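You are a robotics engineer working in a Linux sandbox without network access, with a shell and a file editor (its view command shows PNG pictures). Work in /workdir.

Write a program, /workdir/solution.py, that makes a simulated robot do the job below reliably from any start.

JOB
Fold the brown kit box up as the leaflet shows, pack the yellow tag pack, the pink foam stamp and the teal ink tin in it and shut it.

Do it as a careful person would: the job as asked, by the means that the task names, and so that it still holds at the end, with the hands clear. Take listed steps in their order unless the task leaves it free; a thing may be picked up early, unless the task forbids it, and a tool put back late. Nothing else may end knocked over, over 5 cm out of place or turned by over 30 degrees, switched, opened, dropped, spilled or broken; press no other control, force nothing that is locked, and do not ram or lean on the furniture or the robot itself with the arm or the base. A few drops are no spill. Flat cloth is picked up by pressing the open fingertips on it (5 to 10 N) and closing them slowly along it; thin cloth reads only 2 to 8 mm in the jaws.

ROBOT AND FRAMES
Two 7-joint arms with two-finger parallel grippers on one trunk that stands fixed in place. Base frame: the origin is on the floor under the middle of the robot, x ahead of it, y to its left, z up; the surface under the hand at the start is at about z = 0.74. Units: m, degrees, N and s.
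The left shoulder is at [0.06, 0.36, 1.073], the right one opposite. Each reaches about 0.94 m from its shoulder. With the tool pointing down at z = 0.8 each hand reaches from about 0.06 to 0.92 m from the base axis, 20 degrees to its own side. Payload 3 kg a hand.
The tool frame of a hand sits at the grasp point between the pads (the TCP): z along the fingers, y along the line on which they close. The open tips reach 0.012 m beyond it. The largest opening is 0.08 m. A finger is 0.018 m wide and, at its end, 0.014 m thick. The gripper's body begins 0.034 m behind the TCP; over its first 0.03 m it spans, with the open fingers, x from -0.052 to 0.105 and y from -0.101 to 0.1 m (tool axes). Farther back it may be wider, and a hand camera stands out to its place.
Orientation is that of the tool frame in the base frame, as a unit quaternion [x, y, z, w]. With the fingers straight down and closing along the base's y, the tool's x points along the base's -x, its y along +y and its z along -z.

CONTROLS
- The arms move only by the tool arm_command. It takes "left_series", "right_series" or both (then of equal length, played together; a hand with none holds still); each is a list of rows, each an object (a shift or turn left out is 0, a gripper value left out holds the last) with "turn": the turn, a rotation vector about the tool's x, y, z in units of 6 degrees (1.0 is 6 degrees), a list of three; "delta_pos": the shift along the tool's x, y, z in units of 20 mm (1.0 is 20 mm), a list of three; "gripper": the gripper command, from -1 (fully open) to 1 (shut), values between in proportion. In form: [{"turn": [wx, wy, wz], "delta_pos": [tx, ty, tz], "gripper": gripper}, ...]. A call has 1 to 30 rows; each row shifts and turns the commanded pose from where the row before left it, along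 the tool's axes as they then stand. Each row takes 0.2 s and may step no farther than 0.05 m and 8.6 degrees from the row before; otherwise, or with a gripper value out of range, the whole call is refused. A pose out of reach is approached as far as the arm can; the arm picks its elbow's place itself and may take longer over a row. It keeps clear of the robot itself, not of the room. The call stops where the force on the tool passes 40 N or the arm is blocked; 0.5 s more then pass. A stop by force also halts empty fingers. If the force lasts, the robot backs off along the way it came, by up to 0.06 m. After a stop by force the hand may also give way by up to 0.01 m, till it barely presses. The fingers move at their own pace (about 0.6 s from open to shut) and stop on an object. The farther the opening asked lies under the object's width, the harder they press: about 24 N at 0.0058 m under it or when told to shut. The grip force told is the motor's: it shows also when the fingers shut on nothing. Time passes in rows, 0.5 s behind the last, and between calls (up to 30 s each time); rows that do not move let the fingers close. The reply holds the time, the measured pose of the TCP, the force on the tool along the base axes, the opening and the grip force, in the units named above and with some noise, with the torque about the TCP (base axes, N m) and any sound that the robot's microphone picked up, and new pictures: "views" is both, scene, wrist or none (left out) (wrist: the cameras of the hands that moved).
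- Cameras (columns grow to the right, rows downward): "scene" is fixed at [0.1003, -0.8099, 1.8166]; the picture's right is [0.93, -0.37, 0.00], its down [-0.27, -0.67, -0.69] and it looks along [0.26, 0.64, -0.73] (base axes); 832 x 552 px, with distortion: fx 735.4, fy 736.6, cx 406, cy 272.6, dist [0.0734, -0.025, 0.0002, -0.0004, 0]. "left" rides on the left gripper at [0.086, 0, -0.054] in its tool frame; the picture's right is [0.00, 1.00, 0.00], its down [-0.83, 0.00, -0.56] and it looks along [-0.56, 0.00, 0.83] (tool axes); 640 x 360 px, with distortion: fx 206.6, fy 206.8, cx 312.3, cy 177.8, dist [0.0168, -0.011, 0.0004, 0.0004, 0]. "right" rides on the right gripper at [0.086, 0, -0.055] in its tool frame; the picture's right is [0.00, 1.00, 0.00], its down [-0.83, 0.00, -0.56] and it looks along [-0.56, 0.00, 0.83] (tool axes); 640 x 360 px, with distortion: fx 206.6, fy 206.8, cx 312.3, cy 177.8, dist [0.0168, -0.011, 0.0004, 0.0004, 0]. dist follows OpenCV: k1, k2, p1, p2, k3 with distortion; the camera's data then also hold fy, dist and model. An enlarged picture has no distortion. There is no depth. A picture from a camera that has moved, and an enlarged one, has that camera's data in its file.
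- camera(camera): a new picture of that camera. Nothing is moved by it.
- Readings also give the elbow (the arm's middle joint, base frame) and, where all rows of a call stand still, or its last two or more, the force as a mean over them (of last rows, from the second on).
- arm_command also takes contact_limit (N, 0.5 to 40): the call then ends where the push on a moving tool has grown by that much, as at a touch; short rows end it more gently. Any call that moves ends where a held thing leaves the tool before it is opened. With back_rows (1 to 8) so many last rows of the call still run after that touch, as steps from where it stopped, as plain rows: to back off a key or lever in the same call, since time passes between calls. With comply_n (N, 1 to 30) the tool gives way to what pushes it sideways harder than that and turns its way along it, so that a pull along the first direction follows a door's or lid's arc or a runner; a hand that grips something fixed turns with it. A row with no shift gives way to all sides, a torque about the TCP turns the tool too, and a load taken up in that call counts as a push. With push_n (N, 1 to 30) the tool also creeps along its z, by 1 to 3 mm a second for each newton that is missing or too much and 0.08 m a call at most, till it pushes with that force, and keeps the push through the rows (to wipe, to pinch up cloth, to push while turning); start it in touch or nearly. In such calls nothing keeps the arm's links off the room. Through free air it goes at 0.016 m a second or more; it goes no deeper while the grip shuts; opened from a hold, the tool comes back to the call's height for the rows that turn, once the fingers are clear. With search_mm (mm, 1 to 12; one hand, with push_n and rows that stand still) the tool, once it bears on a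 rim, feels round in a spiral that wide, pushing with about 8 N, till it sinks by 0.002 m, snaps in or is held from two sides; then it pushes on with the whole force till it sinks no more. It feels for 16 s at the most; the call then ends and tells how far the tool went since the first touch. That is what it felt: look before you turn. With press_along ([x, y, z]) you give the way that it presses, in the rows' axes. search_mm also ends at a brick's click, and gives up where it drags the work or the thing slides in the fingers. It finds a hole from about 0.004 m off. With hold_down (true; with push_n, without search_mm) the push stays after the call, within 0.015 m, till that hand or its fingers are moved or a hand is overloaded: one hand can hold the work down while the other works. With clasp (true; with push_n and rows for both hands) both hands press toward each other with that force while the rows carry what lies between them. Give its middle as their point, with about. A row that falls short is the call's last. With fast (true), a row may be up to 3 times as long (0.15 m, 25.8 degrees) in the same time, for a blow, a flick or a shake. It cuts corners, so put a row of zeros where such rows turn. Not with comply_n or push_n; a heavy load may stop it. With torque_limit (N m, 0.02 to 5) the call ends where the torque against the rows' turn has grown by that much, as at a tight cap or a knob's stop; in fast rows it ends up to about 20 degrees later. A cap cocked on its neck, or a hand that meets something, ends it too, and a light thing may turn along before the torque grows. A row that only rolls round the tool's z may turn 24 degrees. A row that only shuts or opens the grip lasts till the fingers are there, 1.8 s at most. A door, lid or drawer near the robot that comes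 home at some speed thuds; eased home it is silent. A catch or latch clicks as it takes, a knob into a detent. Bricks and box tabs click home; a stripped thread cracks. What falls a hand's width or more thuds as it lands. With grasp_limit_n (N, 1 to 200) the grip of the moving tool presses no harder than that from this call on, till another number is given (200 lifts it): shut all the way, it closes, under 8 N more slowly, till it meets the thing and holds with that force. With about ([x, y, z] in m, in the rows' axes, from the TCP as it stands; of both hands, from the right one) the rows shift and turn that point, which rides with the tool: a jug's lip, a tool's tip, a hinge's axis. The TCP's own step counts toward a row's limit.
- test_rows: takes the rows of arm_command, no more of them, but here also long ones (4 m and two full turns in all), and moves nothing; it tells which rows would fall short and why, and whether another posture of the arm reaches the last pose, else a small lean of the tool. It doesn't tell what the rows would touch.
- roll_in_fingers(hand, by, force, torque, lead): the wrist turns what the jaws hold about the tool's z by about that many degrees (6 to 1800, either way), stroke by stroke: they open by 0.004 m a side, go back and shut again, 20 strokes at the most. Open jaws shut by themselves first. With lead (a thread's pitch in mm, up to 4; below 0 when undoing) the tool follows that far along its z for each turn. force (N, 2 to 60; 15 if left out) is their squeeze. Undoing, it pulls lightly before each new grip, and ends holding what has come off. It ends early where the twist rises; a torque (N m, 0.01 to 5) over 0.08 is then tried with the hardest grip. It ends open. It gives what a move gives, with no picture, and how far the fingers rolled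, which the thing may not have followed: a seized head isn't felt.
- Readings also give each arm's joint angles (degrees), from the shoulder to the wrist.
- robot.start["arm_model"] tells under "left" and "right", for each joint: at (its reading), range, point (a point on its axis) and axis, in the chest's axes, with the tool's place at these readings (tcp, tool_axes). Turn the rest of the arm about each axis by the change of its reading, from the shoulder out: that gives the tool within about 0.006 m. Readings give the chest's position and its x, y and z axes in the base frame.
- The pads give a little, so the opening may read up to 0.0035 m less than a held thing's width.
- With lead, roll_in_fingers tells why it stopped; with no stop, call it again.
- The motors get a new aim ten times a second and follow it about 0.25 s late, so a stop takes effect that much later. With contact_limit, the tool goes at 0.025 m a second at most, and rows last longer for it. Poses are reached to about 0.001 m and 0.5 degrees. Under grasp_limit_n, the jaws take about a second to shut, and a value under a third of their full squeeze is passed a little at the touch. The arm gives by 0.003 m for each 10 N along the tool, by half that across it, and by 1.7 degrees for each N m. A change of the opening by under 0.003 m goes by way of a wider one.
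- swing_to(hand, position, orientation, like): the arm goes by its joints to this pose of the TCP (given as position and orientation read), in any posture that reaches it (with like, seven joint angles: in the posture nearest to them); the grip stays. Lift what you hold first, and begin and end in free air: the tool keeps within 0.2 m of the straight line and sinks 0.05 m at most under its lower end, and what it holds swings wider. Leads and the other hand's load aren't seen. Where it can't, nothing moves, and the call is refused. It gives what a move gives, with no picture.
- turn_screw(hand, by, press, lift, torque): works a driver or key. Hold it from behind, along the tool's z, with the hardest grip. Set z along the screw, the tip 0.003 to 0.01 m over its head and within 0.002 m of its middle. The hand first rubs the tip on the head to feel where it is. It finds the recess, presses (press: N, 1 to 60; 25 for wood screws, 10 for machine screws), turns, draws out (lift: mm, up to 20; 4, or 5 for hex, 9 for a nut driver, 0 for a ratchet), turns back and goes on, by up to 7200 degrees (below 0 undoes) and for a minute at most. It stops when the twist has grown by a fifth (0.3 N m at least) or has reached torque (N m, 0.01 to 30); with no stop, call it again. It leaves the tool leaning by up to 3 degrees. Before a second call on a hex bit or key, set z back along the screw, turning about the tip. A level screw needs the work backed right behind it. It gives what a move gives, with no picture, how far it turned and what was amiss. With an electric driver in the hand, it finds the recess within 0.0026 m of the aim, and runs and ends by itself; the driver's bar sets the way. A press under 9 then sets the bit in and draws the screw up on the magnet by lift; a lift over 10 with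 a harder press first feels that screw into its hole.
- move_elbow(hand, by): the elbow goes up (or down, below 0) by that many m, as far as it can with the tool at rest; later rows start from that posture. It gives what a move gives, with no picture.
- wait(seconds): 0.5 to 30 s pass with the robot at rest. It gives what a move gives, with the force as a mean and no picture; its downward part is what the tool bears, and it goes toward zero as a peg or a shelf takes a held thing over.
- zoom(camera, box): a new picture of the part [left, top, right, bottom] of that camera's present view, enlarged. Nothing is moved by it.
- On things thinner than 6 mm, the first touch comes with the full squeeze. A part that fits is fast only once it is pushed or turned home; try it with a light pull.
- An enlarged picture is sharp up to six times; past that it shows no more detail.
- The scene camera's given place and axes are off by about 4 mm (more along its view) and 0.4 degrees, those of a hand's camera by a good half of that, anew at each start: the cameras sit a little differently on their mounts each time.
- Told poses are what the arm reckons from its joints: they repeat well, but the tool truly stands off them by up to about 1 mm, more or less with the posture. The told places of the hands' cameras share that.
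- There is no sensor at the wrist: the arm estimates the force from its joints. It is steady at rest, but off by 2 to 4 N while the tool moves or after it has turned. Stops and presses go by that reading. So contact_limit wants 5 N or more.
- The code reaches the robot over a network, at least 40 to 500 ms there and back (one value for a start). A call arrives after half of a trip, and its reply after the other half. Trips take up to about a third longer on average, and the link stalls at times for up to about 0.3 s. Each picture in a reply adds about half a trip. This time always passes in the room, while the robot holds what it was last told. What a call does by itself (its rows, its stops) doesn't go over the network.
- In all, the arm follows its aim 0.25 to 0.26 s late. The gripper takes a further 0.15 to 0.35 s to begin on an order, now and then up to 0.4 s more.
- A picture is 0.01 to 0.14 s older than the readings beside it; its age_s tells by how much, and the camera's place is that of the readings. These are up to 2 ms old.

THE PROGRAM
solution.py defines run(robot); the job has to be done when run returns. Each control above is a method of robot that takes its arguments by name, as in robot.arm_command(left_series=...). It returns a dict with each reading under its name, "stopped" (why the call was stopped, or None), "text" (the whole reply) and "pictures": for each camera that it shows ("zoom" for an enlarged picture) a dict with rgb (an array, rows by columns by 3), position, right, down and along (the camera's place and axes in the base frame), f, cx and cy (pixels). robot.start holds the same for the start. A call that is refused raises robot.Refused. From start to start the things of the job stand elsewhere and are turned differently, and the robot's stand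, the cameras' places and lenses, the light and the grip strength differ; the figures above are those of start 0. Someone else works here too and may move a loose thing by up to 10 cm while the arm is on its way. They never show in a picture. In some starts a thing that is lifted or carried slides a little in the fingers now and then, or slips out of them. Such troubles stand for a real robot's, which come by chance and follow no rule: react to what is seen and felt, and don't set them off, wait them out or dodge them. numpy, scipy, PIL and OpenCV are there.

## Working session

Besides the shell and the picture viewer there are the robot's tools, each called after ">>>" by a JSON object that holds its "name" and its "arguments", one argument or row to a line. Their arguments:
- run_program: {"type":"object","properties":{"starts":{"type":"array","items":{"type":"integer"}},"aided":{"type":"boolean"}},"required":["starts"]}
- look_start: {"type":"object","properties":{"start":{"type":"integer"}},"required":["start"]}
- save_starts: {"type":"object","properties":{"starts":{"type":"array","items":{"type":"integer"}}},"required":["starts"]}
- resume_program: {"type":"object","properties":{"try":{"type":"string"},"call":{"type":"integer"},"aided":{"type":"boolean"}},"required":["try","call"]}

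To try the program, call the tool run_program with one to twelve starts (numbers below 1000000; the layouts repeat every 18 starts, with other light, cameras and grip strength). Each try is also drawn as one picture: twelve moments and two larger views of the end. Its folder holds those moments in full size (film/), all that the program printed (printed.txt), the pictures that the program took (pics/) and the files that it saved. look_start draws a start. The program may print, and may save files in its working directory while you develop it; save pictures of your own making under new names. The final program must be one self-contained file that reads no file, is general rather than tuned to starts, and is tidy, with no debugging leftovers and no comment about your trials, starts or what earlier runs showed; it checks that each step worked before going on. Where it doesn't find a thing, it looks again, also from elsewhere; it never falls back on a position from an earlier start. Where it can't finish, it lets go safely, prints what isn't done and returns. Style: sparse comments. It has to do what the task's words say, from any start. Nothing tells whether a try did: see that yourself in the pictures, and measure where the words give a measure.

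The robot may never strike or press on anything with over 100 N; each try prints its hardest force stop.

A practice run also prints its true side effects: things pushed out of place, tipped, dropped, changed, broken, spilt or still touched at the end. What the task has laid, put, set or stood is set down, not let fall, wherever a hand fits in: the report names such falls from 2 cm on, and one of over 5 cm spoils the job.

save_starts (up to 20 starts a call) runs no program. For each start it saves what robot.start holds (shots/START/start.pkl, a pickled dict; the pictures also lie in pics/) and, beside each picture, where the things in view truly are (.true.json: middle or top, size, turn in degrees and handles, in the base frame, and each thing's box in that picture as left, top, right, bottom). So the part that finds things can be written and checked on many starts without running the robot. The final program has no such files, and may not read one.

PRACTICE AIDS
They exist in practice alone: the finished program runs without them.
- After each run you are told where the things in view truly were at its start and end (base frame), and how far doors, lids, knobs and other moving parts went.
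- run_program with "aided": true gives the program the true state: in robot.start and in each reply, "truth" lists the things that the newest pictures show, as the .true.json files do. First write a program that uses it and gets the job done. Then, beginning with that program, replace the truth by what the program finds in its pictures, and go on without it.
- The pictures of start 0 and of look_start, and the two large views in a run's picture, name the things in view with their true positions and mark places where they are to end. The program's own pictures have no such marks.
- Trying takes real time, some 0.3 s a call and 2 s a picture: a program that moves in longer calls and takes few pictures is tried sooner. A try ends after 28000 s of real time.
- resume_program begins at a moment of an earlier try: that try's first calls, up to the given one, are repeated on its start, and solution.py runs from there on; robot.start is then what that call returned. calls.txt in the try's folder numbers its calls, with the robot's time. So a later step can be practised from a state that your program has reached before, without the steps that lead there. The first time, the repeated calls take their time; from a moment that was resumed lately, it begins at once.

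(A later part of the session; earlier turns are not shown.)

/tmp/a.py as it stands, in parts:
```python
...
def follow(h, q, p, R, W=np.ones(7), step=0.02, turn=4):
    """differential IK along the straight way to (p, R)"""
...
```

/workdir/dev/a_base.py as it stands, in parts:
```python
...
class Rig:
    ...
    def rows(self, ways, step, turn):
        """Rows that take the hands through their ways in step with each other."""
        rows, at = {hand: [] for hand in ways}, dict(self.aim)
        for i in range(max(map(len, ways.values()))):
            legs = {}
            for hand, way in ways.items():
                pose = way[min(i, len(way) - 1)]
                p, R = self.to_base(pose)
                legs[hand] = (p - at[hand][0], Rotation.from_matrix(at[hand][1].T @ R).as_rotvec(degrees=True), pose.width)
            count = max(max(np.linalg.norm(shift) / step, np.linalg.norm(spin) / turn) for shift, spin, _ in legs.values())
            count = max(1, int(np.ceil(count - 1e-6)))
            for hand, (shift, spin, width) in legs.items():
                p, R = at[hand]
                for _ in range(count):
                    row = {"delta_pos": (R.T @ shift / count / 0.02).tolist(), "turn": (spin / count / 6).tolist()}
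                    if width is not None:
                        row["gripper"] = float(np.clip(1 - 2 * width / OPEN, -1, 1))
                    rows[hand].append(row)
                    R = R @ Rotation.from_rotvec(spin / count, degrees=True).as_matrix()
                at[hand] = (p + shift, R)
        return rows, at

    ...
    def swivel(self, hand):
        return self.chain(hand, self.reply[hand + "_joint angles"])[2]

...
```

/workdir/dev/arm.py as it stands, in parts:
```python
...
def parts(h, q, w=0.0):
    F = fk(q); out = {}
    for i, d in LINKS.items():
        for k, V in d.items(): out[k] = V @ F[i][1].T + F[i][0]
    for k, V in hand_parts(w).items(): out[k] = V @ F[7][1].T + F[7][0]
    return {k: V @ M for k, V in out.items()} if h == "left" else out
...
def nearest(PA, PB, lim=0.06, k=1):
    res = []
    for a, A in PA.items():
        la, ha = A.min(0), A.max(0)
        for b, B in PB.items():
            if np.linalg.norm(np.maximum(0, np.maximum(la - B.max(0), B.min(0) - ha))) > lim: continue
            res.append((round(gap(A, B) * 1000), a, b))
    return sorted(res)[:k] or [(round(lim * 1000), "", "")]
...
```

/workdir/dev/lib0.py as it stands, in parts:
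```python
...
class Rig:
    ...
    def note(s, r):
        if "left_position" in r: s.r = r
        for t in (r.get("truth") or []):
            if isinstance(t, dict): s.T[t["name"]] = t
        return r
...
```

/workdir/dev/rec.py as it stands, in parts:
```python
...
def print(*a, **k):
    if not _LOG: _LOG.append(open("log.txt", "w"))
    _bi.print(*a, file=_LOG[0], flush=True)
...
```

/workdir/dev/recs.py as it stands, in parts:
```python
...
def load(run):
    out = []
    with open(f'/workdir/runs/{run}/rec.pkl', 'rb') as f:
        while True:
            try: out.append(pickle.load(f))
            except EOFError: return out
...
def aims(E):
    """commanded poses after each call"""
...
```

>>> {"name": "run_program", "arguments": {
  "starts": [0,2,7,11,14,16],
  "aided": true
}}

```text
start 0: the program ran to its end; ended at 353 s after 181 calls; force stops 0; side effects: none; picture: runs/051_start0/film.png
truly, at the start (base frame, m): brown kit box middle [0.525, -0.04, 0.747], turned 177.0 degrees; yellow tag pack middle [0.67, 0.307, 0.755], turned -99.0 degrees; brown kit box inside top [0.525, -0.041, 0.749], turned 177.0 degrees; pink foam stamp middle [0.393, 0.192, 0.756], turned 125.0 degrees; teal ink tin middle [0.519, 0.41, 0.755], turned 104.0 degrees; leaflet middle [0.785, -0.076, 0.879], turned -93.0 degrees; brown kit box left side middle [0.643, -0.046, 0.747], turned to 0.0 degrees (shut 90.0, open 0.0); brown kit box left front ear middle [0.649, 0.061, 0.747], turned to -0.0 degrees (shut 90.0, open 0.0); black work board middle [0.614, -0.066, 0.743], turned -93.0 degrees; brown kit box front wall middle [0.531, 0.068, 0.747], turned to -0.0 degrees (shut 90.0, open 0.0); brown kit box wall top middle [0.533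, 0.098, 0.747], turned to -0.0 degrees (shut 90.0, open 0.0); brown kit box left back ear middle [0.637, -0.154, 0.747], turned to 0.0 degrees (shut 90.0, open 0.0); brown kit box inner wall middle [0.535, 0.128, 0.747], turned to 0.0 degrees (shut 90.0, open 0.0); brown kit box back wall middle [0.519, -0.148, 0.747], turned to -0.0 degrees (shut 90.0, open 0.0); brown kit box right side middle [0.407, -0.033, 0.747], turned to 0.0 degrees (shut 90.0, open 0.0); brown kit box right front ear middle [0.414, 0.074, 0.747], turned to -0.0 degrees (shut 90.0, open 0.0)
truly, at the end (base frame, m): brown kit box middle [0.465, 0.039, 0.747], turned 171.0 degrees; yellow tag pack middle [0.67, 0.307, 0.755], turned -99.0 degrees; brown kit box inside top [0.465, 0.037, 0.749], turned 171.0 degrees; pink foam stamp middle [0.41, 0.236, 0.756], turned 87.0 degrees; teal ink tin middle [0.52, 0.411, 0.755], turned 104.0 degrees; brown kit box wall top middle [0.477, 0.116, 0.801], turned to 85.6 degrees (shut 90.0, open 0.0); brown kit box inner wall middle [0.477, 0.113, 0.775], turned to 93.6 degrees (shut 90.0, open 0.0); brown kit box front wall middle [0.478, 0.12, 0.774], turned to 89.5 degrees (shut 90.0, open 0.0); brown kit box right front ear middle [0.415, 0.126, 0.775], turned to 89.6 degrees (shut 90.0, open 0.0); brown kit box lid flap middle [0.419, -0.262, 0.762], turned to 40.7 degrees (shut 90.0, open 0.0); brown kit box right side middle [0.374, 0.053, 0.774], turned to 89.0 degrees (shut 90.0, open 0.0); brown kit box right lid wing middle [0.335, -0.158, 0.764], turned to 54.6 degrees (shut 90.0, open 0.0); brown kit box lid middle [0.433, -0.17, 0.747], turned to -0.0 degrees (shut 90.0, open 0.0); brown kit box right back ear middle [0.392, -0.028,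 0.775], turned to 91.5 degrees (shut 90.0, open 0.0); brown kit box left side middle [0.556, 0.025, 0.774], turned to 89.8 degrees (shut 90.0, open 0.0); brown kit box left lid wing middle [0.531, -0.189, 0.763], turned to 51.3 degrees (shut 90.0, open 0.0)
truly, parts that move: brown kit box left side turns from 90 (shut) to 0 (open) degrees: 0 at the start, 0 to 146.2 on the way, 89.8 at the end; brown kit box left front ear turns from 90 (shut) to 0 (open) degrees: -0 at the start, -27.3 to 143.3 on the way, 89.6 at the end; brown kit box front wall turns from 90 (shut) to 0 (open) degrees: -0 at the start, -0.1 to 90.6 on the way, 89.5 at the end; brown kit box wall top turns from 90 (shut) to 0 (open) degrees: -0 at the start, -0 to 97.7 on the way, 85.6 at the end; brown kit box left back ear turns from 90 (shut) to 0 (open) degrees: 0 at the start, -27.3 to 160.3 on the way, 92.3 at the end; brown kit box inner wall turns from 90 (shut) to 0 (open) degrees: 0 at the start, 0 to 101.5 on the way, 93.6 at the end; brown kit box back wall turns from 90 (shut) to 0 (open) degrees: -0 at the start, -0.2 to 2 on the way, 0 at the end; brown kit box right side turns from 90 (shut) to 0 (open) degrees: 0 at the start, -4.5 to 149.6 on the way, 89 at the end
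FAILED Hitch(" [140.0, -190.0]\nright joints allow a turn about the tool's z of: [20.0, -310.0]\nchest position: [0.0001, -0.0003, 1.0731]\nchest axes: [[1.0, 0.0002, 0.0], [-0.0002, 1.0, 0.0003], [0.0, -0.0
END flap1> call 181 Ls=90 Rs=89 Lfe=90 Rfe=90 Fw=90 Wt=86 Iw=94 Lbe=92 Rbe=92 Bw=0 Lid=-0 Lw=51 Rw=55 Fl=41 box=[0.465, 0.039] yaw=171.0

start 2: the program ran to its end; ended at 468 s after 254 calls; force stops 1, the hardest at 40 N; side effects: none; picture: runs/051_start2/film.png
truly, at the start (base frame, m): brown kit box middle [0.521, -0.045, 0.747], turned 180.0 degrees; yellow tag pack middle [0.678, 0.225, 0.755], turned 147.0 degrees; brown kit box inside top [0.521, -0.047, 0.749], turned 180.0 degrees; pink foam stamp middle [0.391, 0.297, 0.756], turned -85.0 degrees; teal ink tin middle [0.472, 0.339, 0.756], turned -29.0 degrees; brown kit box right side middle [0.402, -0.045, 0.747], turned to 0.0 degrees (shut 90.0, open 0.0); brown kit box back wall middle [0.52, -0.153, 0.747], turned to -0.0 degrees (shut 90.0, open 0.0); brown kit box right back ear middle [0.402, -0.152, 0.747], turned to 0.0 degrees (shut 90.0, open 0.0); brown kit box front wall middle [0.521, 0.063, 0.747], turned to -0.0 degrees (shut 90.0, open 0.0); black work board middle [0.611, -0.067, 0.743], turned -90.0 degrees; brown kit box right front ear middle [0.403, 0.063, 0.747], turned to -0.0 degrees (shut 90.0, open 0.0); brown kit box left side middle [0.639, -0.045, 0.747], turned to 0.0 degrees (shut 90.0, open 0.0); brown kit box wall top middle [0.521, 0.093, 0.747], turned to -0.0 degrees (shut 90.0, open 0.0); brown kit box left back ear middle [0.638, -0.153, 0.747], turned to 0.0 degrees (shut 90.0, open 0.0); brown kit box lid middle [0.52, -0.256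, 0.747], turned to 0.0 degrees (shut 90.0, open 0.0); brown kit box inner wall middle [0.521, 0.123, 0.747], turned to -0.0 degrees (shut 90.0, open 0.0)
truly, at the end (base frame, m): brown kit box middle [0.453, 0.339, 0.747], turned -170.0 degrees; yellow tag pack middle [0.487, 0.341, 0.758], turned -169.0 degrees; brown kit box inside top [0.453, 0.337, 0.749], turned -170.0 degrees; pink foam stamp middle [0.424, 0.302, 0.759], turned -81.0 degrees; teal ink tin middle [0.417, 0.359, 0.759], turned -19.0 degrees; brown kit box lid flap middle [0.498, 0.081, 0.849], turned to 91.4 degrees (shut 90.0, open 0.0); brown kit box right lid wing middle [0.39, 0.128, 0.816], turned to 57.3 degrees (shut 90.0, open 0.0); brown kit box right back ear middle [0.405, 0.251, 0.774], turned to 89.0 degrees (shut 90.0, open 0.0); brown kit box lid middle [0.488, 0.141, 0.799], turned to -1.6 degrees (shut 90.0, open 0.0); brown kit box back wall middle [0.471, 0.235, 0.759], turned to 24.4 degrees (shut 90.0, open 0.0); brown kit box left back ear middle [0.527, 0.273, 0.774], turned to 90.6 degrees (shut 90.0, open 0.0); brown kit box left lid wing middle [0.587, 0.162, 0.814], turned to 46.7 degrees (shut 90.0, open 0.0); brown kit box right side middle [0.363, 0.323, 0.774], turned to 90.2 degrees (shut 90.0, open 0.0); brown kit box left side middle [0.543, 0.355, 0.774], turned to 90.0 degrees (shut 90.0, open 0.0); brown kit box wall top middle [0.439, 0.416, 0.801], turned to 83.5 degrees (shut 90.0, open 0.0); black work board middle [0.611, -0.067, 0.743], turned -90.0 degrees
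truly, parts that move: brown kit box right side turns from 90 (shut) to 0 (open) degrees: 0 at the start, -4.9 to 149.7 on the way, 90.2 at the end; brown kit box back wall turns from 90 (shut) to 0 (open) degrees: -0 at the start, -5.1 to 90.4 on the way, 24.4 at the end; brown kit box right back ear turns from 90 (shut) to 0 (open) degrees: 0 at the start, -39.6 to 159.7 on the way, 89 at the end; brown kit box front wall turns from 90 (shut) to 0 (open) degrees: -0 at the start, -0 to 90.6 on the way, 89.5 at the end; brown kit box right front ear turns from 90 (shut) to 0 (open) degrees: -0 at the start, -39.7 to 150.1 on the way, 89.6 at the end; brown kit box left side turns from 90 (shut) to 0 (open) degrees: 0 at the start, 0 to 146.3 on the way, 90 at the end; brown kit box wall top turns from 90 (shut) to 0 (open) degrees: -0 at the start, -0 to 97.8 on the way, 83.5 at the end; brown kit box left back ear turns from 90 (shut) to 0 (open) degrees: 0 at the start, -27.7 to 158.8 on the way, 90.6 at the end
FAILED Hitch("low a turn about the tool's z of: [160.0, -210.0]\nchest position: [-0.0001, -0.0001, 1.0729]\nchest axes: [[1.0, 0.0, 0.0], [0.0, 1.0, 0.0001], [0.0, -0.0001, 1.0]]\nstops so far: 1, the harde
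END shut> call 254 Ls=90 Rs=90 Lfe=90 Rfe=90 Fw=90 Wt=84 Iw=96 Lbe=91 Rbe=89 Bw=24 Lid=-2 Lw=47 Rw=57 Fl=91 box=[0.453, 0.339] yaw=-170.0

start 7: the program ran to its end; ended at 489 s after 258 calls; force stops 0; side effects: none; picture: runs/051_start7/film.png
truly, at the start (base frame, m): brown kit box middle [0.548, 0.038, 0.747], turned 174.0 degrees; yellow tag pack middle [0.679, 0.365, 0.755], turned 26.0 degrees; brown kit box inside top [0.548, 0.036, 0.749], turned 174.0 degrees; pink foam stamp middle [0.484, 0.347, 0.756], turned -72.0 degrees; teal ink tin middle [0.612, 0.276, 0.756], turned 67.0 degrees; brown kit box inner wall middle [0.565, 0.205, 0.747], turned to -0.0 degrees (shut 90.0, open 0.0); brown kit box wall top middle [0.562, 0.176, 0.747], turned to -0.0 degrees (shut 90.0, open 0.0); brown kit box right front ear middle [0.442, 0.157, 0.747], turned to -0.0 degrees (shut 90.0, open 0.0); brown kit box back wall middle [0.537, -0.07, 0.747], turned to -0.0 degrees (shut 90.0, open 0.0); brown kit box right back ear middle [0.419, -0.057, 0.747], turned to 0.0 degrees (shut 90.0, open 0.0); brown kit box right lid wing middle [0.419, -0.164, 0.747], turned to 0.0 degrees (shut 90.0, open 0.0); brown kit box lid middle [0.526, -0.172, 0.747], turned to 0.0 degrees (shut 90.0, open 0.0); brown kit box front wall middle [0.559, 0.146, 0.747], turned to -0.0 degrees (shut 90.0, open 0.0); brown kit box right side middle [0.43, 0.05, 0.747], turned to 0.0 degrees (shut 90.0, open 0.0); brown kit box left back ear middle [0.654, -0.081, 0.747], turned to 0.0 degrees (shut 90.0, open 0.0); brown kit box left lid wing middle [0.633, -0.186, 0.747], turned to 0.0 degrees (shut 90.0, open 0.0)
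truly, at the end (base frame, m): brown kit box middle [0.496, 0.37, 0.747], turned -176.0 degrees; yellow tag pack middle [0.532, 0.365, 0.758], turned 3.0 degrees; brown kit box inside top [0.496, 0.368, 0.749], turned -176.0 degrees; pink foam stamp middle [0.465, 0.334, 0.759], turned -87.0 degrees; teal ink tin middle [0.463, 0.388, 0.759], turned 83.0 degrees; brown kit box wall top middle [0.49, 0.448, 0.801], turned to 86.1 degrees (shut 90.0, open 0.0); brown kit box inner wall middle [0.491, 0.444, 0.775], turned to 93.1 degrees (shut 90.0, open 0.0); brown kit box left back ear middle [0.564, 0.297, 0.774], turned to 90.8 degrees (shut 90.0, open 0.0); brown kit box right front ear middle [0.429, 0.444, 0.774], turned to 89.6 degrees (shut 90.0, open 0.0); brown kit box right side middle [0.405, 0.363, 0.774], turned to 90.5 degrees (shut 90.0, open 0.0); brown kit box left front ear middle [0.553, 0.453, 0.774], turned to 89.6 degrees (shut 90.0, open 0.0); brown kit box left side middle [0.587, 0.377, 0.774], turned to 89.6 degrees (shut 90.0, open 0.0); brown kit box back wall middle [0.504, 0.264, 0.758], turned to 23.0 degrees (shut 90.0, open 0.0); brown kit box right back ear middle [0.44, 0.288, 0.774], turned to 90.7 degrees (shut 90.0, open 0.0); brown kit box left lid wing middle [0.611, 0.179, 0.812], turned to 46.1 degrees (shut 90.0, open 0.0); brown kit box lid middle [0.511, 0.169, 0.797], turned to -1.0 degrees (shut 90.0, open 0.0)
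truly, parts that move: brown kit box inner wall turns from 90 (shut) to 0 (open) degrees: -0 at the start, -0 to 110 on the way, 93.1 at the end; brown kit box wall top turns from 90 (shut) to 0 (open) degrees: -0 at the start, -0 to 97.6 on the way, 86.1 at the end; brown kit box right front ear turns from 90 (shut) to 0 (open) degrees: -0 at the start, -32.1 to 149.5 on the way, 89.6 at the end; brown kit box back wall turns from 90 (shut) to 0 (open) degrees: -0 at the start, -5.8 to 83.8 on the way, 23 at the end; brown kit box right back ear turns from 90 (shut) to 0 (open) degrees: 0 at the start, -32.1 to 157.7 on the way, 90.7 at the end; brown kit box right lid wing turns from 90 (shut) to 0 (open) degrees: 0 at the start, -9.7 to 99.9 on the way, 56.1 at the end; brown kit box lid turns from 90 (shut) to 0 (open) degrees: 0 at the start, -3.7 to 10.7 on the way, -1 at the end; brown kit box front wall turns from 90 (shut) to 0 (open) degrees: -0 at the start, -0 to 90.6 on the way, 89.5 at the end
FAILED Hitch('stopped in row 1 (left hand): the arm was blocked; the commanded pose is now the measured one')
END shut> call 258 Ls=90 Rs=90 Lfe=90 Rfe=90 Fw=90 Wt=86 Iw=93 Lbe=91 Rbe=91 Bw=23 Lid=-1 Lw=46 Rw=56 Fl=91 box=[0.496, 0.37] yaw=-176.0

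start 11: the program ran to its end; ended at 516 s after 258 calls; force stops 0; side effects: none; picture: runs/051_start11/film.png
truly, at the start (base frame, m): brown kit box middle [0.598, -0.098, 0.747], turned -175.0 degrees; yellow tag pack middle [0.485, 0.178, 0.755], turned -28.0 degrees; brown kit box inside top [0.598, -0.099, 0.749], turned -175.0 degrees; pink foam stamp middle [0.724, 0.192, 0.756], turned -90.0 degrees; teal ink tin middle [0.61, 0.147, 0.756], turned 97.0 degrees; brown kit box back wall middle [0.607, -0.205, 0.747], turned to -0.0 degrees (shut 90.0, open 0.0); black work board middle [0.69, -0.112, 0.743], turned -85.0 degrees; brown kit box left back ear middle [0.725, -0.195, 0.747], turned to 0.0 degrees (shut 90.0, open 0.0); brown kit box right back ear middle [0.49, -0.215, 0.747], turned to 0.0 degrees (shut 90.0, open 0.0); brown kit box left side middle [0.716, -0.088, 0.747], turned to 0.0 degrees (shut 90.0, open 0.0); brown kit box right side middle [0.481, -0.107, 0.747], turned to 0.0 degrees (shut 90.0, open 0.0); brown kit box lid middle [0.616, -0.308, 0.747], turned to 0.0 degrees (shut 90.0, open 0.0); leaflet middle [0.861, -0.097, 0.879], turned -85.0 degrees; brown kit box front wall middle [0.589, 0.01, 0.747], turned to -0.0 degrees (shut 90.0, open 0.0); brown kit box left lid wing middle [0.723, -0.303, 0.747], turned to 0.0 degrees (shut 90.0, open 0.0); brown kit box right lid wing middle [0.509, -0.32, 0.747], turned to 0.0 degrees (shut 90.0, open 0.0)
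truly, at the end (base frame, m): brown kit box wall top middle [0.517, 0.056, 0.801], turned to 82.7 degrees (shut 90.0, open 0.0); brown kit box front wall middle [0.517, 0.059, 0.774], turned to 89.5 degrees (shut 90.0, open 0.0); brown kit box inner wall middle [0.518, 0.052, 0.775], turned to 96.4 degrees (shut 90.0, open 0.0); brown kit box lid middle [0.526, -0.027, 0.797], turned to 92.0 degrees (shut 90.0, open 0.0); brown kit box back wall middle [0.534, -0.103, 0.774], turned to 90.5 degrees (shut 90.0, open 0.0); brown kit box right lid wing middle [0.438, -0.033, 0.777], turned to 88.1 degrees (shut 90.0, open 0.0); brown kit box right side middle [0.434, -0.032, 0.774], turned to 89.8 degrees (shut 90.0, open 0.0); brown kit box left side middle [0.616, -0.012, 0.774], turned to 89.9 degrees (shut 90.0, open 0.0); black work board middle [0.69, -0.112, 0.743], turned -85.0 degrees; leaflet middle [0.861, -0.097, 0.879], turned -85.0 degrees
truly, parts that move: brown kit box back wall turns from 90 (shut) to 0 (open) degrees: -0 at the start, -5.3 to 90.5 on the way, 90.5 at the end; brown kit box left back ear turns from 90 (shut) to 0 (open) degrees: 0 at the start, -27.9 to 159.8 on the way, 92.2 at the end; brown kit box right back ear turns from 90 (shut) to 0 (open) degrees: 0 at the start, -39.4 to 156.5 on the way, 90.6 at the end; brown kit box left side turns from 90 (shut) to 0 (open) degrees: 0 at the start, 0 to 146.7 on the way, 89.9 at the end; brown kit box right side turns from 90 (shut) to 0 (open) degrees: 0 at the start, -4.5 to 149.6 on the way, 89.8 at the end; brown kit box lid turns from 90 (shut) to 0 (open) degrees: 0 at the start, -3.2 to 92 on the way, 92 at the end; brown kit box front wall turns from 90 (shut) to 0 (open) degrees: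 -0 at the start, -0 to 90.6 on the way, 89.5 at the end; brown kit box left lid wing turns from 90 (shut) to 0 (open) degrees: 0 at the start, 0 to 109.3 on the way, 88.1 at the end
END shut> call 258 Ls=90 Rs=90 Lfe=90 Rfe=90 Fw=90 Wt=83 Iw=96 Lbe=92 Rbe=91 Bw=90 Lid=92 Lw=88 Rw=88 Fl=93 box=[0.525, -0.022] yaw=-174.0

start 14: the program ran to its end; ended at 492 s after 246 calls; force stops 0; side effects: none; picture: runs/051_start14/film.png
truly, at the start (base frame, m): brown kit box middle [0.689, 0.049, 0.747], turned -177.0 degrees; yellow tag pack middle [0.684, 0.384, 0.755], turned 67.0 degrees; brown kit box inside top [0.689, 0.048, 0.749], turned -177.0 degrees; pink foam stamp middle [0.622, 0.469, 0.756], turned 36.0 degrees; teal ink tin middle [0.804, 0.265, 0.756], turned 174.0 degrees; brown kit box right side middle [0.571, 0.044, 0.747], turned to 0.0 degrees (shut 90.0, open 0.0); brown kit box right back ear middle [0.576, -0.064, 0.747], turned to 0.0 degrees (shut 90.0, open 0.0); brown kit box right front ear middle [0.566, 0.151, 0.747], turned to -0.0 degrees (shut 90.0, open 0.0); brown kit box back wall middle [0.694, -0.059, 0.747], turned to -0.0 degrees (shut 90.0, open 0.0); brown kit box right lid wing middle [0.592, -0.17, 0.747], turned to 0.0 degrees (shut 90.0, open 0.0); brown kit box front wall middle [0.684, 0.158, 0.747], turned to -0.0 degrees (shut 90.0, open 0.0); brown kit box wall top middle [0.683, 0.187, 0.747], turned to -0.0 degrees (shut 90.0, open 0.0); brown kit box lid middle [0.699, -0.162, 0.747], turned to 0.0 degrees (shut 90.0, open 0.0); brown kit box inner wall middle [0.681, 0.217, 0.747], turned to -0.0 degrees (shut 90.0, open 0.0); black work board middle [0.78, 0.032, 0.743], turned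 -87.0 degrees; brown kit box left side middle [0.807, 0.055, 0.747], turned to 0.0 degrees (shut 90.0, open 0.0)
truly, at the end (base frame, m): brown kit box middle [0.614, 0.147, 0.747], turned 131.0 degrees; yellow tag pack middle [0.635, 0.12, 0.758], turned -50.0 degrees; brown kit box inside top [0.612, 0.146, 0.749], turned 131.0 degrees; pink foam stamp middle [0.565, 0.15, 0.759], turned -48.0 degrees; teal ink tin middle [0.612, 0.191, 0.759], turned 100.0 degrees; brown kit box lid flap middle [0.639, 0.169, 0.895], turned to 90.2 degrees (shut 90.0, open 0.0); brown kit box right lid wing middle [0.542, 0.203, 0.844], turned to 84.7 degrees (shut 90.0, open 0.0); brown kit box lid middle [0.587, 0.124, 0.855], turned to 50.9 degrees (shut 90.0, open 0.0); brown kit box wall top middle [0.673, 0.198, 0.801], turned to 82.8 degrees (shut 90.0, open 0.0); brown kit box right side middle [0.554, 0.217, 0.774], turned to 88.7 degrees (shut 90.0, open 0.0); brown kit box inner wall middle [0.67, 0.195, 0.775], turned to 96.3 degrees (shut 90.0, open 0.0); brown kit box front wall middle [0.676, 0.2, 0.774], turned to 89.5 degrees (shut 90.0, open 0.0); brown kit box left lid wing middle [0.658, 0.068, 0.844], turned to 84.8 degrees (shut 90.0, open 0.0); brown kit box left back ear middle [0.595, 0.049, 0.775], turned to 90.9 degrees (shut 90.0, open 0.0); brown kit box back wall middle [0.549, 0.092, 0.774], turned to 83.1 degrees (shut 90.0, open 0.0); brown kit box left side middle [0.674, 0.077, 0.774], turned to 88.8 degrees (shut 90.0, open 0.0)
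truly, parts that move: brown kit box right side turns from 90 (shut) to 0 (open) degrees: 0 at the start, -3.8 to 146.8 on the way, 88.7 at the end; brown kit box right back ear turns from 90 (shut) to 0 (open) degrees: 0 at the start, -27.9 to 158.4 on the way, 91.1 at the end; brown kit box right front ear turns from 90 (shut) to 0 (open) degrees: -0 at the start, -27.9 to 149 on the way, 89.6 at the end; brown kit box back wall turns from 90 (shut) to 0 (open) degrees: -0 at the start, -5.6 to 90.5 on the way, 83.1 at the end; brown kit box right lid wing turns from 90 (shut) to 0 (open) degrees: 0 at the start, -8.4 to 110.4 on the way, 84.7 at the end; brown kit box front wall turns from 90 (shut) to 0 (open) degrees: -0 at the start, -0 to 90.7 on the way, 89.5 at the end; brown kit box wall top turns from 90 (shut) to 0 (open) degrees: -0 at the start, -0 to 97.6 on the way, 82.8 at the end; brown kit box lid turns from 90 (shut) to 0 (open) degrees: 0 at the start, -3.4 to 57.4 on the way, 50.9 at the end
FAILED Hitch('shut')
END shut> call 246 Ls=89 Rs=89 Lfe=90 Rfe=90 Fw=90 Wt=83 Iw=96 Lbe=91 Rbe=91 Bw=83 Lid=51 Lw=85 Rw=85 Fl=90 box=[0.614, 0.147] yaw=131.0

start 16: the program ran to its end; ended at 522 s after 276 calls; force stops 0; side effects: none; picture: runs/051_start16/film.png
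truly, at the start (base frame, m): brown kit box middle [0.727, -0.003, 0.747], turned 175.0 degrees; yellow tag pack middle [0.752, 0.246, 0.755], turned 129.0 degrees; brown kit box inside top [0.727, -0.005, 0.749], turned 175.0 degrees; pink foam stamp middle [0.803, 0.447, 0.754], turned -89.0 degrees; teal ink tin middle [0.703, 0.45, 0.754], turned 126.0 degrees; brown kit box right side middle [0.609, 0.007, 0.747], turned to 0.0 degrees (shut 90.0, open 0.0); brown kit box right back ear middle [0.6, -0.1, 0.747], turned to 0.0 degrees (shut 90.0, open 0.0); brown kit box back wall middle [0.717, -0.111, 0.747], turned to -0.0 degrees (shut 90.0, open 0.0); brown kit box right front ear middle [0.619, 0.114, 0.747], turned to -0.0 degrees (shut 90.0, open 0.0); brown kit box right lid wing middle [0.6, -0.207, 0.747], turned to 0.0 degrees (shut 90.0, open 0.0); brown kit box front wall middle [0.737, 0.104, 0.747], turned to -0.0 degrees (shut 90.0, open 0.0); brown kit box lid middle [0.708, -0.214, 0.747], turned to 0.0 degrees (shut 90.0, open 0.0); black work board middle [0.815, -0.033, 0.743], turned -95.0 degrees; brown kit box wall top middle [0.74, 0.134, 0.747], turned to -0.0 degrees (shut 90.0, open 0.0); brown kit box left side middle [0.845, -0.014, 0.747], turned to 0.0 degrees (shut 90.0, open 0.0); brown kit box left back ear middle [0.835, -0.121, 0.747], turned to 0.0 degrees (shut 90.0, open 0.0)
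truly, at the end (base frame, m): brown kit box middle [0.665, 0.095, 0.747], turned 121.0 degrees; yellow tag pack middle [0.682, 0.064, 0.758], turned 122.0 degrees; brown kit box inside top [0.663, 0.094, 0.749], turned 121.0 degrees; pink foam stamp middle [0.616, 0.107, 0.759], turned 122.0 degrees; teal ink tin middle [0.668, 0.138, 0.759], turned 22.0 degrees; brown kit box left lid wing middle [0.598, -0.056, 0.864], turned to 63.9 degrees (shut 90.0, open 0.0); brown kit box wall top middle [0.732, 0.135, 0.801], turned to 83.5 degrees (shut 90.0, open 0.0); brown kit box right front ear middle [0.7, 0.189, 0.775], turned to 89.6 degrees (shut 90.0, open 0.0); brown kit box right side middle [0.618, 0.174, 0.774], turned to 88.8 degrees (shut 90.0, open 0.0); brown kit box inner wall middle [0.729, 0.134, 0.775], turned to 95.6 degrees (shut 90.0, open 0.0); brown kit box front wall middle [0.735, 0.137, 0.774], turned to 89.5 degrees (shut 90.0, open 0.0); brown kit box lid flap middle [0.529, 0.014, 0.932], turned to 90.3 degrees (shut 90.0, open 0.0); brown kit box lid middle [0.536, 0.018, 0.854], turned to 26.3 degrees (shut 90.0, open 0.0); brown kit box left back ear middle [0.63, 0.002, 0.774], turned to 90.7 degrees (shut 90.0, open 0.0); brown kit box right back ear middle [0.566, 0.109, 0.775], turned to 91.5 degrees (shut 90.0, open 0.0); brown kit box right lid wing middle [0.499, 0.109, 0.863], turned to 61.8 degrees (shut 90.0, open 0.0)
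truly, parts that move: brown kit box right side turns from 90 (shut) to 0 (open) degrees: 0 at the start, -4.3 to 146.4 on the way, 88.8 at the end; brown kit box right back ear turns from 90 (shut) to 0 (open) degrees: 0 at the start, -27.9 to 159.4 on the way, 91.5 at the end; brown kit box back wall turns from 90 (shut) to 0 (open) degrees: -0 at the start, -5.6 to 90.5 on the way, 88.2 at the end; brown kit box right front ear turns from 90 (shut) to 0 (open) degrees: -0 at the start, -27.9 to 147.5 on the way, 89.6 at the end; brown kit box right lid wing turns from 90 (shut) to 0 (open) degrees: 0 at the start, -8.1 to 110.4 on the way, 61.8 at the end; brown kit box front wall turns from 90 (shut) to 0 (open) degrees: -0 at the start, -0 to 90.7 on the way, 89.5 at the end; brown kit box lid turns from 90 (shut) to 0 (open) degrees: 0 at the start, -3.4 to 57.3 on the way, 26.3 at the end; brown kit box wall top turns from 90 (shut) to 0 (open) degrees: -0 at the start, -0 to 97.7 on the way, 83.5 at the end
FAILED Hitch('shut')
END shut> call 276 Ls=90 Rs=89 Lfe=90 Rfe=90 Fw=90 Wt=84 Iw=96 Lbe=91 Rbe=92 Bw=88 Lid=26 Lw=64 Rw=62 Fl=90 box=[0.665, 0.095] yaw=121.0
```

```bash
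cd /workdir/runs; for s in 2 14; do echo "--- $s"; sed -n '/== back wall/,$p' 051_start$s/log.txt | grep -v "^  \|^pick\|^over\|^low" | sed 's/Ls=.*Rbe=[0-9]* //' | cut -c1-170 | head -32; done
```

```text
--- 2
183 == back wall t=367 Bw=59 Lw=53 Rw=57 Fl=91 d[0,0,1] 0 sw2,30
MISS 184 left [ 0.8 -0.1 -7.8] [-2.  0. -1.]
MISS 186 left [ 1.  -0.9 -7.5] [-1. -0. -0.]
pack: stopped in row 1 (left hand): the force on the tool passed its limit at 40 N (the readings are from after the stop); the commanded pose is now the measured one
elbow right 22 36 [-84.  37. 108.]
193 == pack t=379 Bw=33 Lw=53 Rw=57 Fl=91 d[0,0,1] 0 sw2,35
209 == pack t=398 Bw=33 Lw=53 Rw=57 Fl=91 d[0,0,1] 0 sw4,35
225 == pack t=417 Bw=33 Lw=53 Rw=57 Fl=91 d[0,0,1] 0 sw5,35
241 == pack t=435 Bw=33 Lw=53 Rw=57 Fl=91 d[0,0,1] 0 sw6,35
244 up l[-49,75,48]F[-2,0,0] r[72,-10,140]F[-1,0,5] Bw=38 Lid=1 Lw=53 Rw=57 d[-53,197,1] 14 sw-7,60
248 squeezed l[-88,-16,148]F[-2,1,0] r[41,-23,149]F[-2,1,3] Bw=33 Lid=-0 Lw=53 Rw=57 d[-53,198,1] 14 sw-13,68
249 58 l[-88,23,93]F[0,0,1] r[40,19,105]F[0,1,6] Bw=28 Lid=-1 Lw=49 Rw=57 d[-55,205,1] 16 sw-7,54
shut: a turn about the tool's z of: [200.0, -210.0]
chest position: [-0.0, -0.0001, 1.0729]
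chest axes: [[1.0, 0.0, -0.0001], [0.0, 1.0, 0.0001], [0.0001, -0.0001, 1.0]]
stops so far: 1, the hardest at 40 N
Traceback (most recent call last):
<run_path>.Hitch: low a turn about the tool's z of: [160.0, -210.0]
chest position: [-0.0001, -0.0001, 1.0729]
chest axes: [[1.0, 0.0, 0.0], [0.0, 1.0, 0.0001], [0.0, -0.0001, 1.0]]
stops so far: 1, the hardest at 40 N

--- 14
183 == back wall t=391 Bw=42 Lid=11 Lw=53 Rw=54 Fl=91 d[0,0,1] 0 sw3,34
199 == pack t=413 Bw=42 Lid=11 Lw=53 Rw=54 Fl=91 d[0,0,1] 0 sw4,34
215 == pack t=436 Bw=42 Lid=11 Lw=53 Rw=54 Fl=91 d[0,0,1] 0 sw3,35
elbow left 12 9 [-1. 51. 12.]
232 == pack t=458 Bw=42 Lid=11 Lw=53 Rw=54 Fl=91 d[0,0,1] 0 sw2,35
235 up l[-49,75,58]F[-10,-2,20] r[70,-10,142]F[1,-2,1] Bw=90 Lid=36 Lw=53 Rw=54 d[0,0,2] 0 sw12,65
239 squeezed l[-92,-17,148]F[-12,0,0] r[45,-24,148]F[12,-3,1] Bw=89 Lid=28 Lw=110 Rw=103 d[1,1,2] 0 sw-3,68
240 58 l[-89,22,94]F[-5,0,0] r[43,19,105]F[6,-2,3] Bw=90 Lid=57 Lw=109 Rw=110 d[0,1,1] 1 sw-7,55
shut: e tool's z of: [290.0, -160.0]
right joints allow a turn about the tool's z of: [180.0, -150.0]
chest position: [0.0001, 0.0001, 1.0731]
chest axes: [[1.0, 0.0, 0.0], [0.0, 1.0, 0.0], [0.0, 0.0, 1.0]]
246 == shut t=492 Bw=83 Lid=51 Lw=85 Rw=85 Fl=90 d[0,0,1] 0 sw8,30
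Traceback (most recent call last):
<run_path>.Hitch: shut
```

```bash
cd /workdir/runs; grep -h "squeeze \|rock\|palm\|firm\|lifted" 051_start*/log.txt | sed 's/ r\[.*\]F\[[^]]*\]//; s/ sw.*//' | cut -c1-130 | head -40
```

```text
75 lifted l[60,223,30]F[-2,1,-1] Fw=-0 Wt=0 Iw=0 d[1,4,36] 0
83 squeeze 0.0182  l[-50,78,16]F[-1,3,4] Fw=90 Wt=77 Iw=90 d[3,3,1] -1
84 rock 0.0092  l[-51,79,15]F[-1,3,2] Fw=90 Wt=79 Iw=102 d[3,1,1] 0
86 palm 0.0095 heard: click, click l[-50,79,10]F[-3,7,21] Fw=90 Wt=85 Iw=95 d[3,0,1] 0
87 firm 0.0092 heard: click, click l[-50,79,10]F[2,3,3] Fw=90 Wt=86 Iw=95 d[3,0,1] 0
61 lifted l[61,223,29]F[2,1,0] Fw=-0 Wt=1 Iw=0 d[0,3,26] 0
69 squeeze 0.0156  l[-49,79,16]F[1,5,7] Fw=90 Wt=72 Iw=98 d[3,4,1] -1
70 rock 0.0093  l[-49,80,15]F[0,6,7] Fw=90 Wt=78 Iw=103 d[3,2,1] 0
72 palm 0.0093 heard: click, click l[-49,79,10]F[-1,8,23] Fw=90 Wt=82 Iw=98 d[4,2,1] 0
73 firm 0.0093 heard: click, click l[-49,79,10]F[2,4,10] Fw=90 Wt=82 Iw=98 d[4,2,1] 0
60 lifted l[59,223,29]F[3,0,1] Fw=-0 Wt=0 Iw=0 d[0,4,34] -1
68 squeeze 0.0091  l[-50,80,16]F[-3,4,6] Fw=90 Wt=70 Iw=110 d[3,1,1] -0
70 palm 0.0094 heard: click, click l[-49,79,10]F[-6,5,22] Fw=90 Wt=82 Iw=98 d[3,1,1] -0
71 firm 0.0091 heard: click, click l[-49,79,10]F[0,1,7] Fw=90 Wt=83 Iw=98 d[2,1,1] -0
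78 lifted l[60,223,29]F[0,1,0] Fw=0 Wt=0 Iw=0 d[1,4,35] -1
86 squeeze 0.009  l[-50,80,15]F[-4,3,4] Fw=90 Wt=72 Iw=108 d[2,1,1] 0
88 palm 0.0095 heard: click, click l[-49,79,11]F[-9,4,20] Fw=90 Wt=83 Iw=98 d[2,0,1] 0
89 firm 0.009 heard: click, click l[-49,79,11]F[0,2,6] Fw=90 Wt=83 Iw=97 d[2,0,1] 0
58 lifted l[60,223,30]F[-1,2,2] Fw=-0 Wt=0 Iw=0 d[1,4,36] -1
66 squeeze 0.009  l[-50,79,17]F[-3,6,9] Fw=90 Wt=72 Iw=109 d[2,1,1] 0
68 palm 0.0094 heard: click, click l[-49,79,10]F[-5,8,24] Fw=90 Wt=84 Iw=97 d[2,0,1] 0
69 firm 0.0092 heard: click, click l[-49,79,10]F[-2,3,5] Fw=90 Wt=84 Iw=96 d[2,0,1] 0
58 lifted l[60,223,29]F[0,1,1] Fw=-0 Wt=0 Iw=0 d[1,4,35] -1
66 squeeze 0.0088  l[-50,79,17]F[-3,2,7] Fw=90 Wt=70 Iw=110 d[1,0,1] 0
68 palm 0.0094 heard: click, click l[-49,79,11]F[-6,6,27] Fw=90 Wt=86 Iw=95 d[2,0,1] 0
69 firm 0.0091 heard: click, click l[-49,79,11]F[-2,3,9] Fw=90 Wt=86 Iw=94 d[2,0,1] 0
```

```bash
cd /workdir/runs; for s in 2 7 11; do echo "--- $s"; sed -n '/== flap2/,/== pack/p' 051_start$s/log.txt | grep -v "^  " | sed 's/Ls=.*Rbe=[0-9]* //' | cut -c1-150 | head -16; done; cd ../dev; cat > tx.py <<'EOF'
import sys; from recs import *
from fake import swivel
E = load(sys.argv[1]); A = aims(E)
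idx = list(map(int, sys.argv[2:])) or [i for i, e in enumerate(E) if 'refused' in e[2] or e[2].get('stopped') or 'short by' in e[2].get('text', '')]
for i in idx:
    name, kw, r, tag = E[i]
    print(i, name, tag, r.get('refused') or [l[:260] for l in r['text'].splitlines() if not l.startswith(('left_', 'right_', 'time', 'chest', 'left joints', 'right joints', 'stops so'))], *[np.round(r[h + '_joint angles']).astype(int) for h in ('left', 'right') if h + '_joint angles' in r])
EOF
for s in 0 2 7 14 16; do echo "-- $s"; python3 tx.py 051_start$s; done
```

```text
--- 2
167 == flap2 t=339 Lw=53 Rw=57 Fl=91 d[0,0,2] 0 sw0,33
171 held 0.0025 l[-91,50,30]F[-4,0,11] r[-10,-201,160]F[-3,2,3] Ls=90 Rs=90 d[0,0,2] 0 sw1,33
174 under l[-92,50,49]F[-3,1,-1] r[-83,-292,9]F[1,2,4] Bw=-5 Lid=-3 d[0,-2,26] 0 sw1,25
175 lowered l[-91,50,30]F[-4,2,20] r[-83,-290,10]F[0,1,4] Bw=4 Lid=3 d[0,0,2] 0 sw1,25
back wall: m and 0.0 degrees)
right joints allow a turn about the tool's z of: [10.0, 0.0]
chest position: [-0.0003, -0.0002, 1.0729]
chest axes: [[1.0, 0.0, 0.0003], [0.0, 1.0, 0.0001], [-0.0003, -0.0001, 1.0]]
MISS 181 left [-0.7  1.  -6.5] [-1.  0.  0.]
MISS 182 left [ 1.1 -0.1 -6.4] [-2. -0. -0.]
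183 == back wall t=367 Bw=59 Lw=53 Rw=57 Fl=91 d[0,0,1] 0 sw2,30
MISS 184 left [ 0.8 -0.1 -7.8] [-2.  0. -1.]
pick yellow tag pack room 2 az 64 moved 0
MISS 186 left [ 1.  -0.9 -7.5] [-1. -0. -0.]
pack: stopped in row 1 (left hand): the force on the tool passed its limit at 40 N (the readings are from after the stop); the commanded pose is now t
elbow right 22 36 [-84.  37. 108.]
--- 7
166 == flap2 t=346 Lw=53 Rw=56 Fl=90 d[0,0,1] 0 sw0,32
170 held 0.0026 l[-91,50,30]F[-5,2,11] r[-10,-203,160]F[0,8,2] Ls=90 Rs=90 d[0,-1,2] 0 sw0,32
173 under l[-92,50,51]F[-2,0,-3] r[-83,-293,8]F[-1,7,4] Bw=-6 Lid=-4 d[-1,-3,28] 0 sw0,10
174 lowered l[-91,50,30]F[-5,4,17] r[-83,-290,11]F[-2,4,4] Bw=4 Lid=4 d[0,-1,2] 0 sw0,10
back wall:  m and 0.0 degrees)
right joints allow a turn about the tool's z of: [30.0, -20.0]
chest position: [-0.0002, -0.0, 1.0728]
chest axes: [[1.0, 0.0, 0.0003], [0.0, 1.0, 0.0001], [-0.0003, -0.0001, 1.0]]
MISS 180 left [-0.8  1.  -6. ] [-2.  2. -1.]
MISS 181 left [-0.6  0.3 -5.3] [-4.  0. -1.]
elbow right -7 37 [-81.  37. 105.]
183 == back wall t=380 Bw=60 Lw=52 Rw=56 Fl=90 d[0,0,1] 0 sw1,37
MISS 184 left [-0.9  0.1 -5.6] [-2.  0.  1.]
pick yellow tag pack room 31 az 129 moved 0
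MISS 186 left [-1.4  0.6 -5.9] [-3.  0.  0.]
pack: stopped in row 4 (left hand): the held thing left the tool; the commanded pose is now the measured one
--- 11
172 == flap2 t=365 Lw=53 Rw=55 Fl=93 d[0,0,2] 0 sw3,35
176 held 0.0027 l[-91,50,30]F[-1,0,11] r[-12,-201,161]F[0,1,-2] Ls=90 Rs=90 d[0,0,1] 0 sw10,35
179 under l[-91,50,50]F[2,-1,-1] r[-83,-292,8]F[-1,0,-3] Bw=-5 Lid=-3 d[0,-3,26] 0 sw16,49
180 lowered l[-91,49,30]F[-1,2,16] r[-83,-290,10]F[0,-2,-1] Bw=4 Lid=4 d[0,-1,2] 0 sw11,48
181 top l[-90,49,30]F[1,-1,15] r[-83,-26,177]F[-2,1,-1] Lbe=92 Rbe=91 Bw=90 Lid=27 d[1,-1,1] 0 sw11,41
189 == back wall t=400 Bw=42 Lid=11 Lw=53 Rw=55 Fl=93 d[0,0,1] 0 sw-1,39
pick yellow tag pack room 31 az 57 moved 0
over 0.0474 (array([ 1. , -0.6, -3.7]), 0, 0)
low [2. 1. 2.] (array([ 0.9, -0.6, -3.7]), 0, 0)
205 == pack t=422 Bw=42 Lid=11 Lw=53 Rw=55 Fl=93 d[0,0,1] 0 sw-1,39
-- 0
106 arm_command back ears ['right hand out of reach, approached as far as the arm can: row 12 (row 12: the arm would meet the other arm; short by 0.01 m and 0.0 degrees)'] [ 39  34  -3 119  39  23 -92] [ -89  -54  114  134   96   61 -130]
181 arm_command flap1> ['right hand out of reach, approached as far as the arm can: row 7 (row 7: joint 5, 6 at its end (1 is at the shoulder); short by 0.018 m and 3.0 degrees)'] [ 33   3   2 143   7  33 -71] [  15   11    2  132 -163  -33  102]
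-- 2
176 arm_command back wall ['right hand out of reach, approached as far as the arm can: row 24 (row 24: the arm would meet the other arm; short by 0.008 m and 0.0 degrees)'] [  43   17    6  150   76    8 -116] [-70  26 106 157 -16  17 -40]
189 arm_command pack ['stopped in row 1 (left hand): the force on the tool passed its limit at 40 N (the readings are from after the stop); the commanded pose is now the measured one'] [  17   41   -4  111   14   22 -122] [-107   33  117  153  -36   48  -51]
250 arm_command rel ['left hand out of reach, approached as far as the arm can: row 9 (row 9: joint 3, 4 at its end (1 is at the shoulder); short by 0.003 m and 1.0 degrees)'] [-100   -2  148  174   36  -18   -6] [ -3  46  48 110 -50  22  -7]
254 arm_command shut> ['left hand out of reach, approached as far as the arm can: row 8 (row 8: joint 6, 7 at its end (1 is at the shoulder); short by 0.011 m and 5.0 degrees)'] [ -31   21   57  129  156  -33 -209] [-31  28  68 134 -38  34 -17]
-- 7
175 arm_command back wall ['right hand out of reach, approached as far as the arm can: row 22 (row 22: the arm would meet the other arm; short by 0.007 m and 0.0 degrees)'] [  32   14   -1  153   67   15 -130] [  7   2  44 143  41  19 -70]
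190 arm_command pack ['stopped in row 4 (left hand): the held thing left the tool; the commanded pose is now the measured one'] [ 14  33 -14 112  13  37 -72] [-81  37 105 147 -44  52 -26]
255 arm_command tuck ['the left wrist leant on something, up to 63 N', 'stopped in row 4 (left hand): the arm was blocked (hand on something outside); the commanded pose is now the measured one'] [  -3   10   -8  146   45   40 -144] [ 26  69  45  61 -44  48 -19]
258 arm_command shut> ['the left wrist leant on something, up to 27 N', 'stopped in row 1 (left hand): the arm was blocked; the commanded pose is now the measured one'] [  -3    9   -8  146   45   41 -143] [ 26  69  44  61 -43  48 -19]
-- 14
241 arm_command rel ['right hand out of reach, approached as far as the arm can: row 2 (row 2: the arm is stretched; short by 0.004 m and 0.0 degrees)'] [ 51  18 -30 146 -39  -4  55] [ 18  83  56  29 -25  84 -59]
-- 16
209 arm_command pack ['stopped in row 3 (left hand): the held thing left the tool; the commanded pose is now the measured one'] [  3  44  10  90  -9  47 -79] [-53  38  73 117 -41  57 -43]
271 arm_command rel ['right hand out of reach, approached as far as the arm can: row 1 (row 1: the arm is stretched; short by 0.005 m and 1.0 degrees)'] [ 37  22 -12 137  -6  -2  17] [ 14  84  56  26 -25  82 -57]
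```

View /workdir/runs/051_start2/film.png

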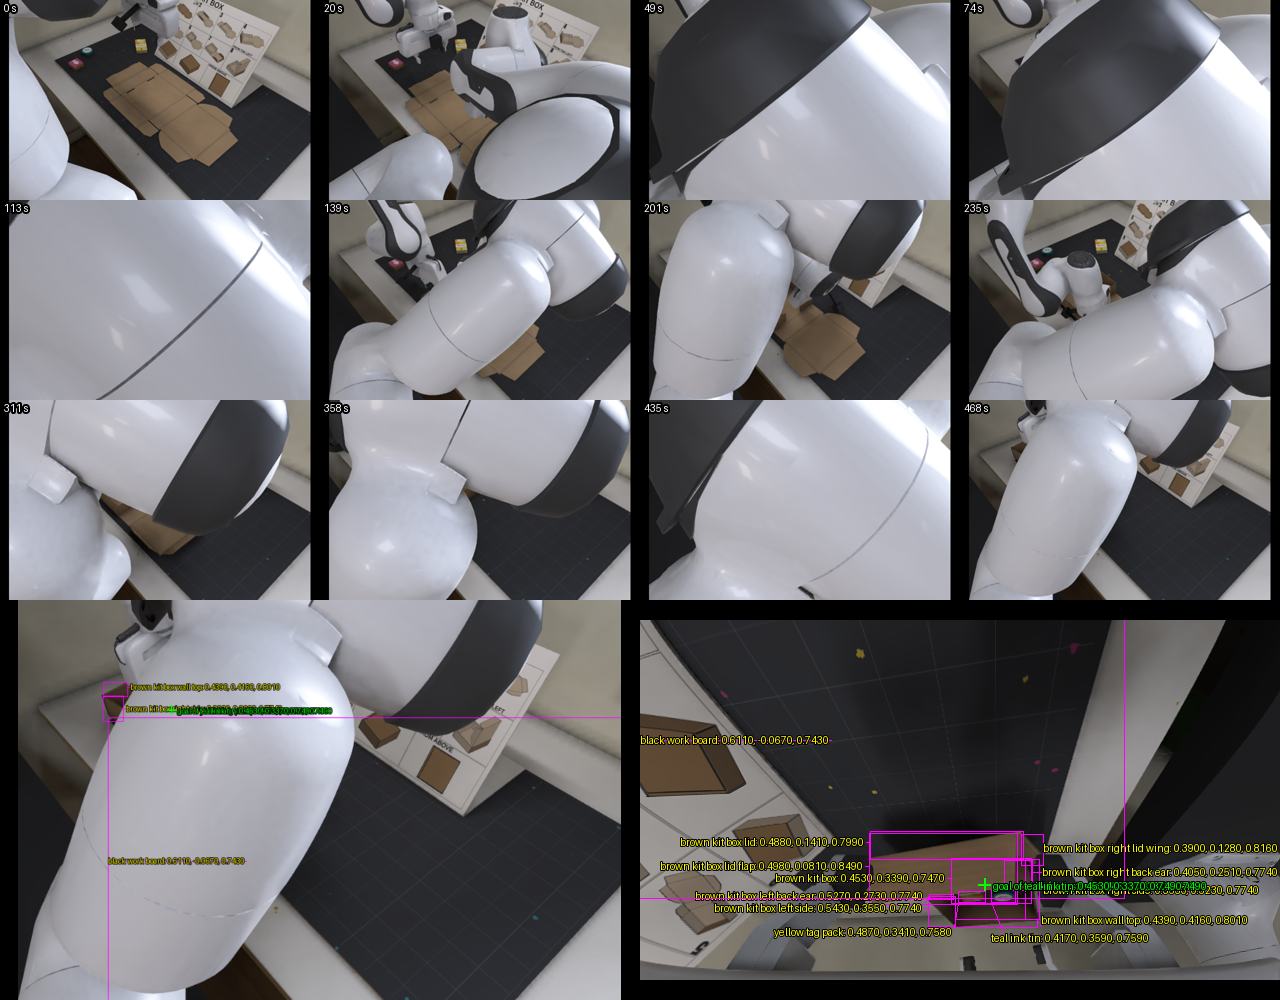

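```bash
cd /workdir/dev; cat > t.py <<'EOF'
import sys; from recs import *; from arm import *; from fake import swivel
import pickle
D = []
for run in ['051_start0','051_start2','051_start7','051_start11','051_start14','051_start16']:
    E = load(run); A = aims(E); q = None
    for i, (name, kw, r, tag) in enumerate(E):
        if 'left_position' not in r: continue
        if 'would meet' in r['text']:
            P = {h: parts(h, r[h + '_joint angles'], r[h + '_width']) for h in ('left', 'right')}; print(run, i, nearest(P['left'], P['right'], k=2))
        if name == 'arm_command' and q and not r['stopped'] and 'short by' not in r['text']:
            for h in ('left', 'right'):
                rows = kw.get(h + '_series')
                if not rows: continue
                p, R = A[i - 1][h]; way = []
                for row in rows:
                    p, R = p + R @ np.array(row.get('delta_pos', [0, 0, 0])) * .02, R @ Rot.from_rotvec(np.radians(np.array(row.get('turn', [0, 0, 0])) * 6)).as_matrix(); way.append((p, R))
                if np.abs(np.subtract(r[h + '_joint angles'], q[h])).max() > 8: D.append((h, q[h], way, r[h + '_joint angles'], tag))
        q = {h: r[h + '_joint angles'] for h in ('left', 'right')}
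pickle.dump(D, open('/tmp/D.pkl', 'wb')); print(len(D))
err = []; ch = []
for h, q0, way, q1, tag in D[::3]:
    q = q0
    for p, R in way: q, _ = follow(h, q, p, R, step=.05, turn=9)
    err.append(swivel(q) - swivel(q1)); ch.append(swivel(q1) - swivel(q0))
err, ch = np.array(err), np.array(ch); print(np.std(err), np.std(ch), np.percentile(np.abs(err), [50, 75, 90, 99]), np.percentile(np.abs(ch), [50, 75, 90, 99]))
EOF
python3 t.py
```

```text
051_start0 106 [(4, 'l5b', 'l5b'), (22, 'l5b', 'l5a')]
051_start2 176 [(3, 'l5b', 'block'), (9, 'l5b', 'body')]
051_start7 175 [(4, 'l5b', 'block'), (23, 'l5b', 'body')]
793
1.6175280613994925 7.466908133709122 [0.2991 0.5479 1.187  6.7357] [ 3.2218  6.5157 12.0008 23.3336]
```

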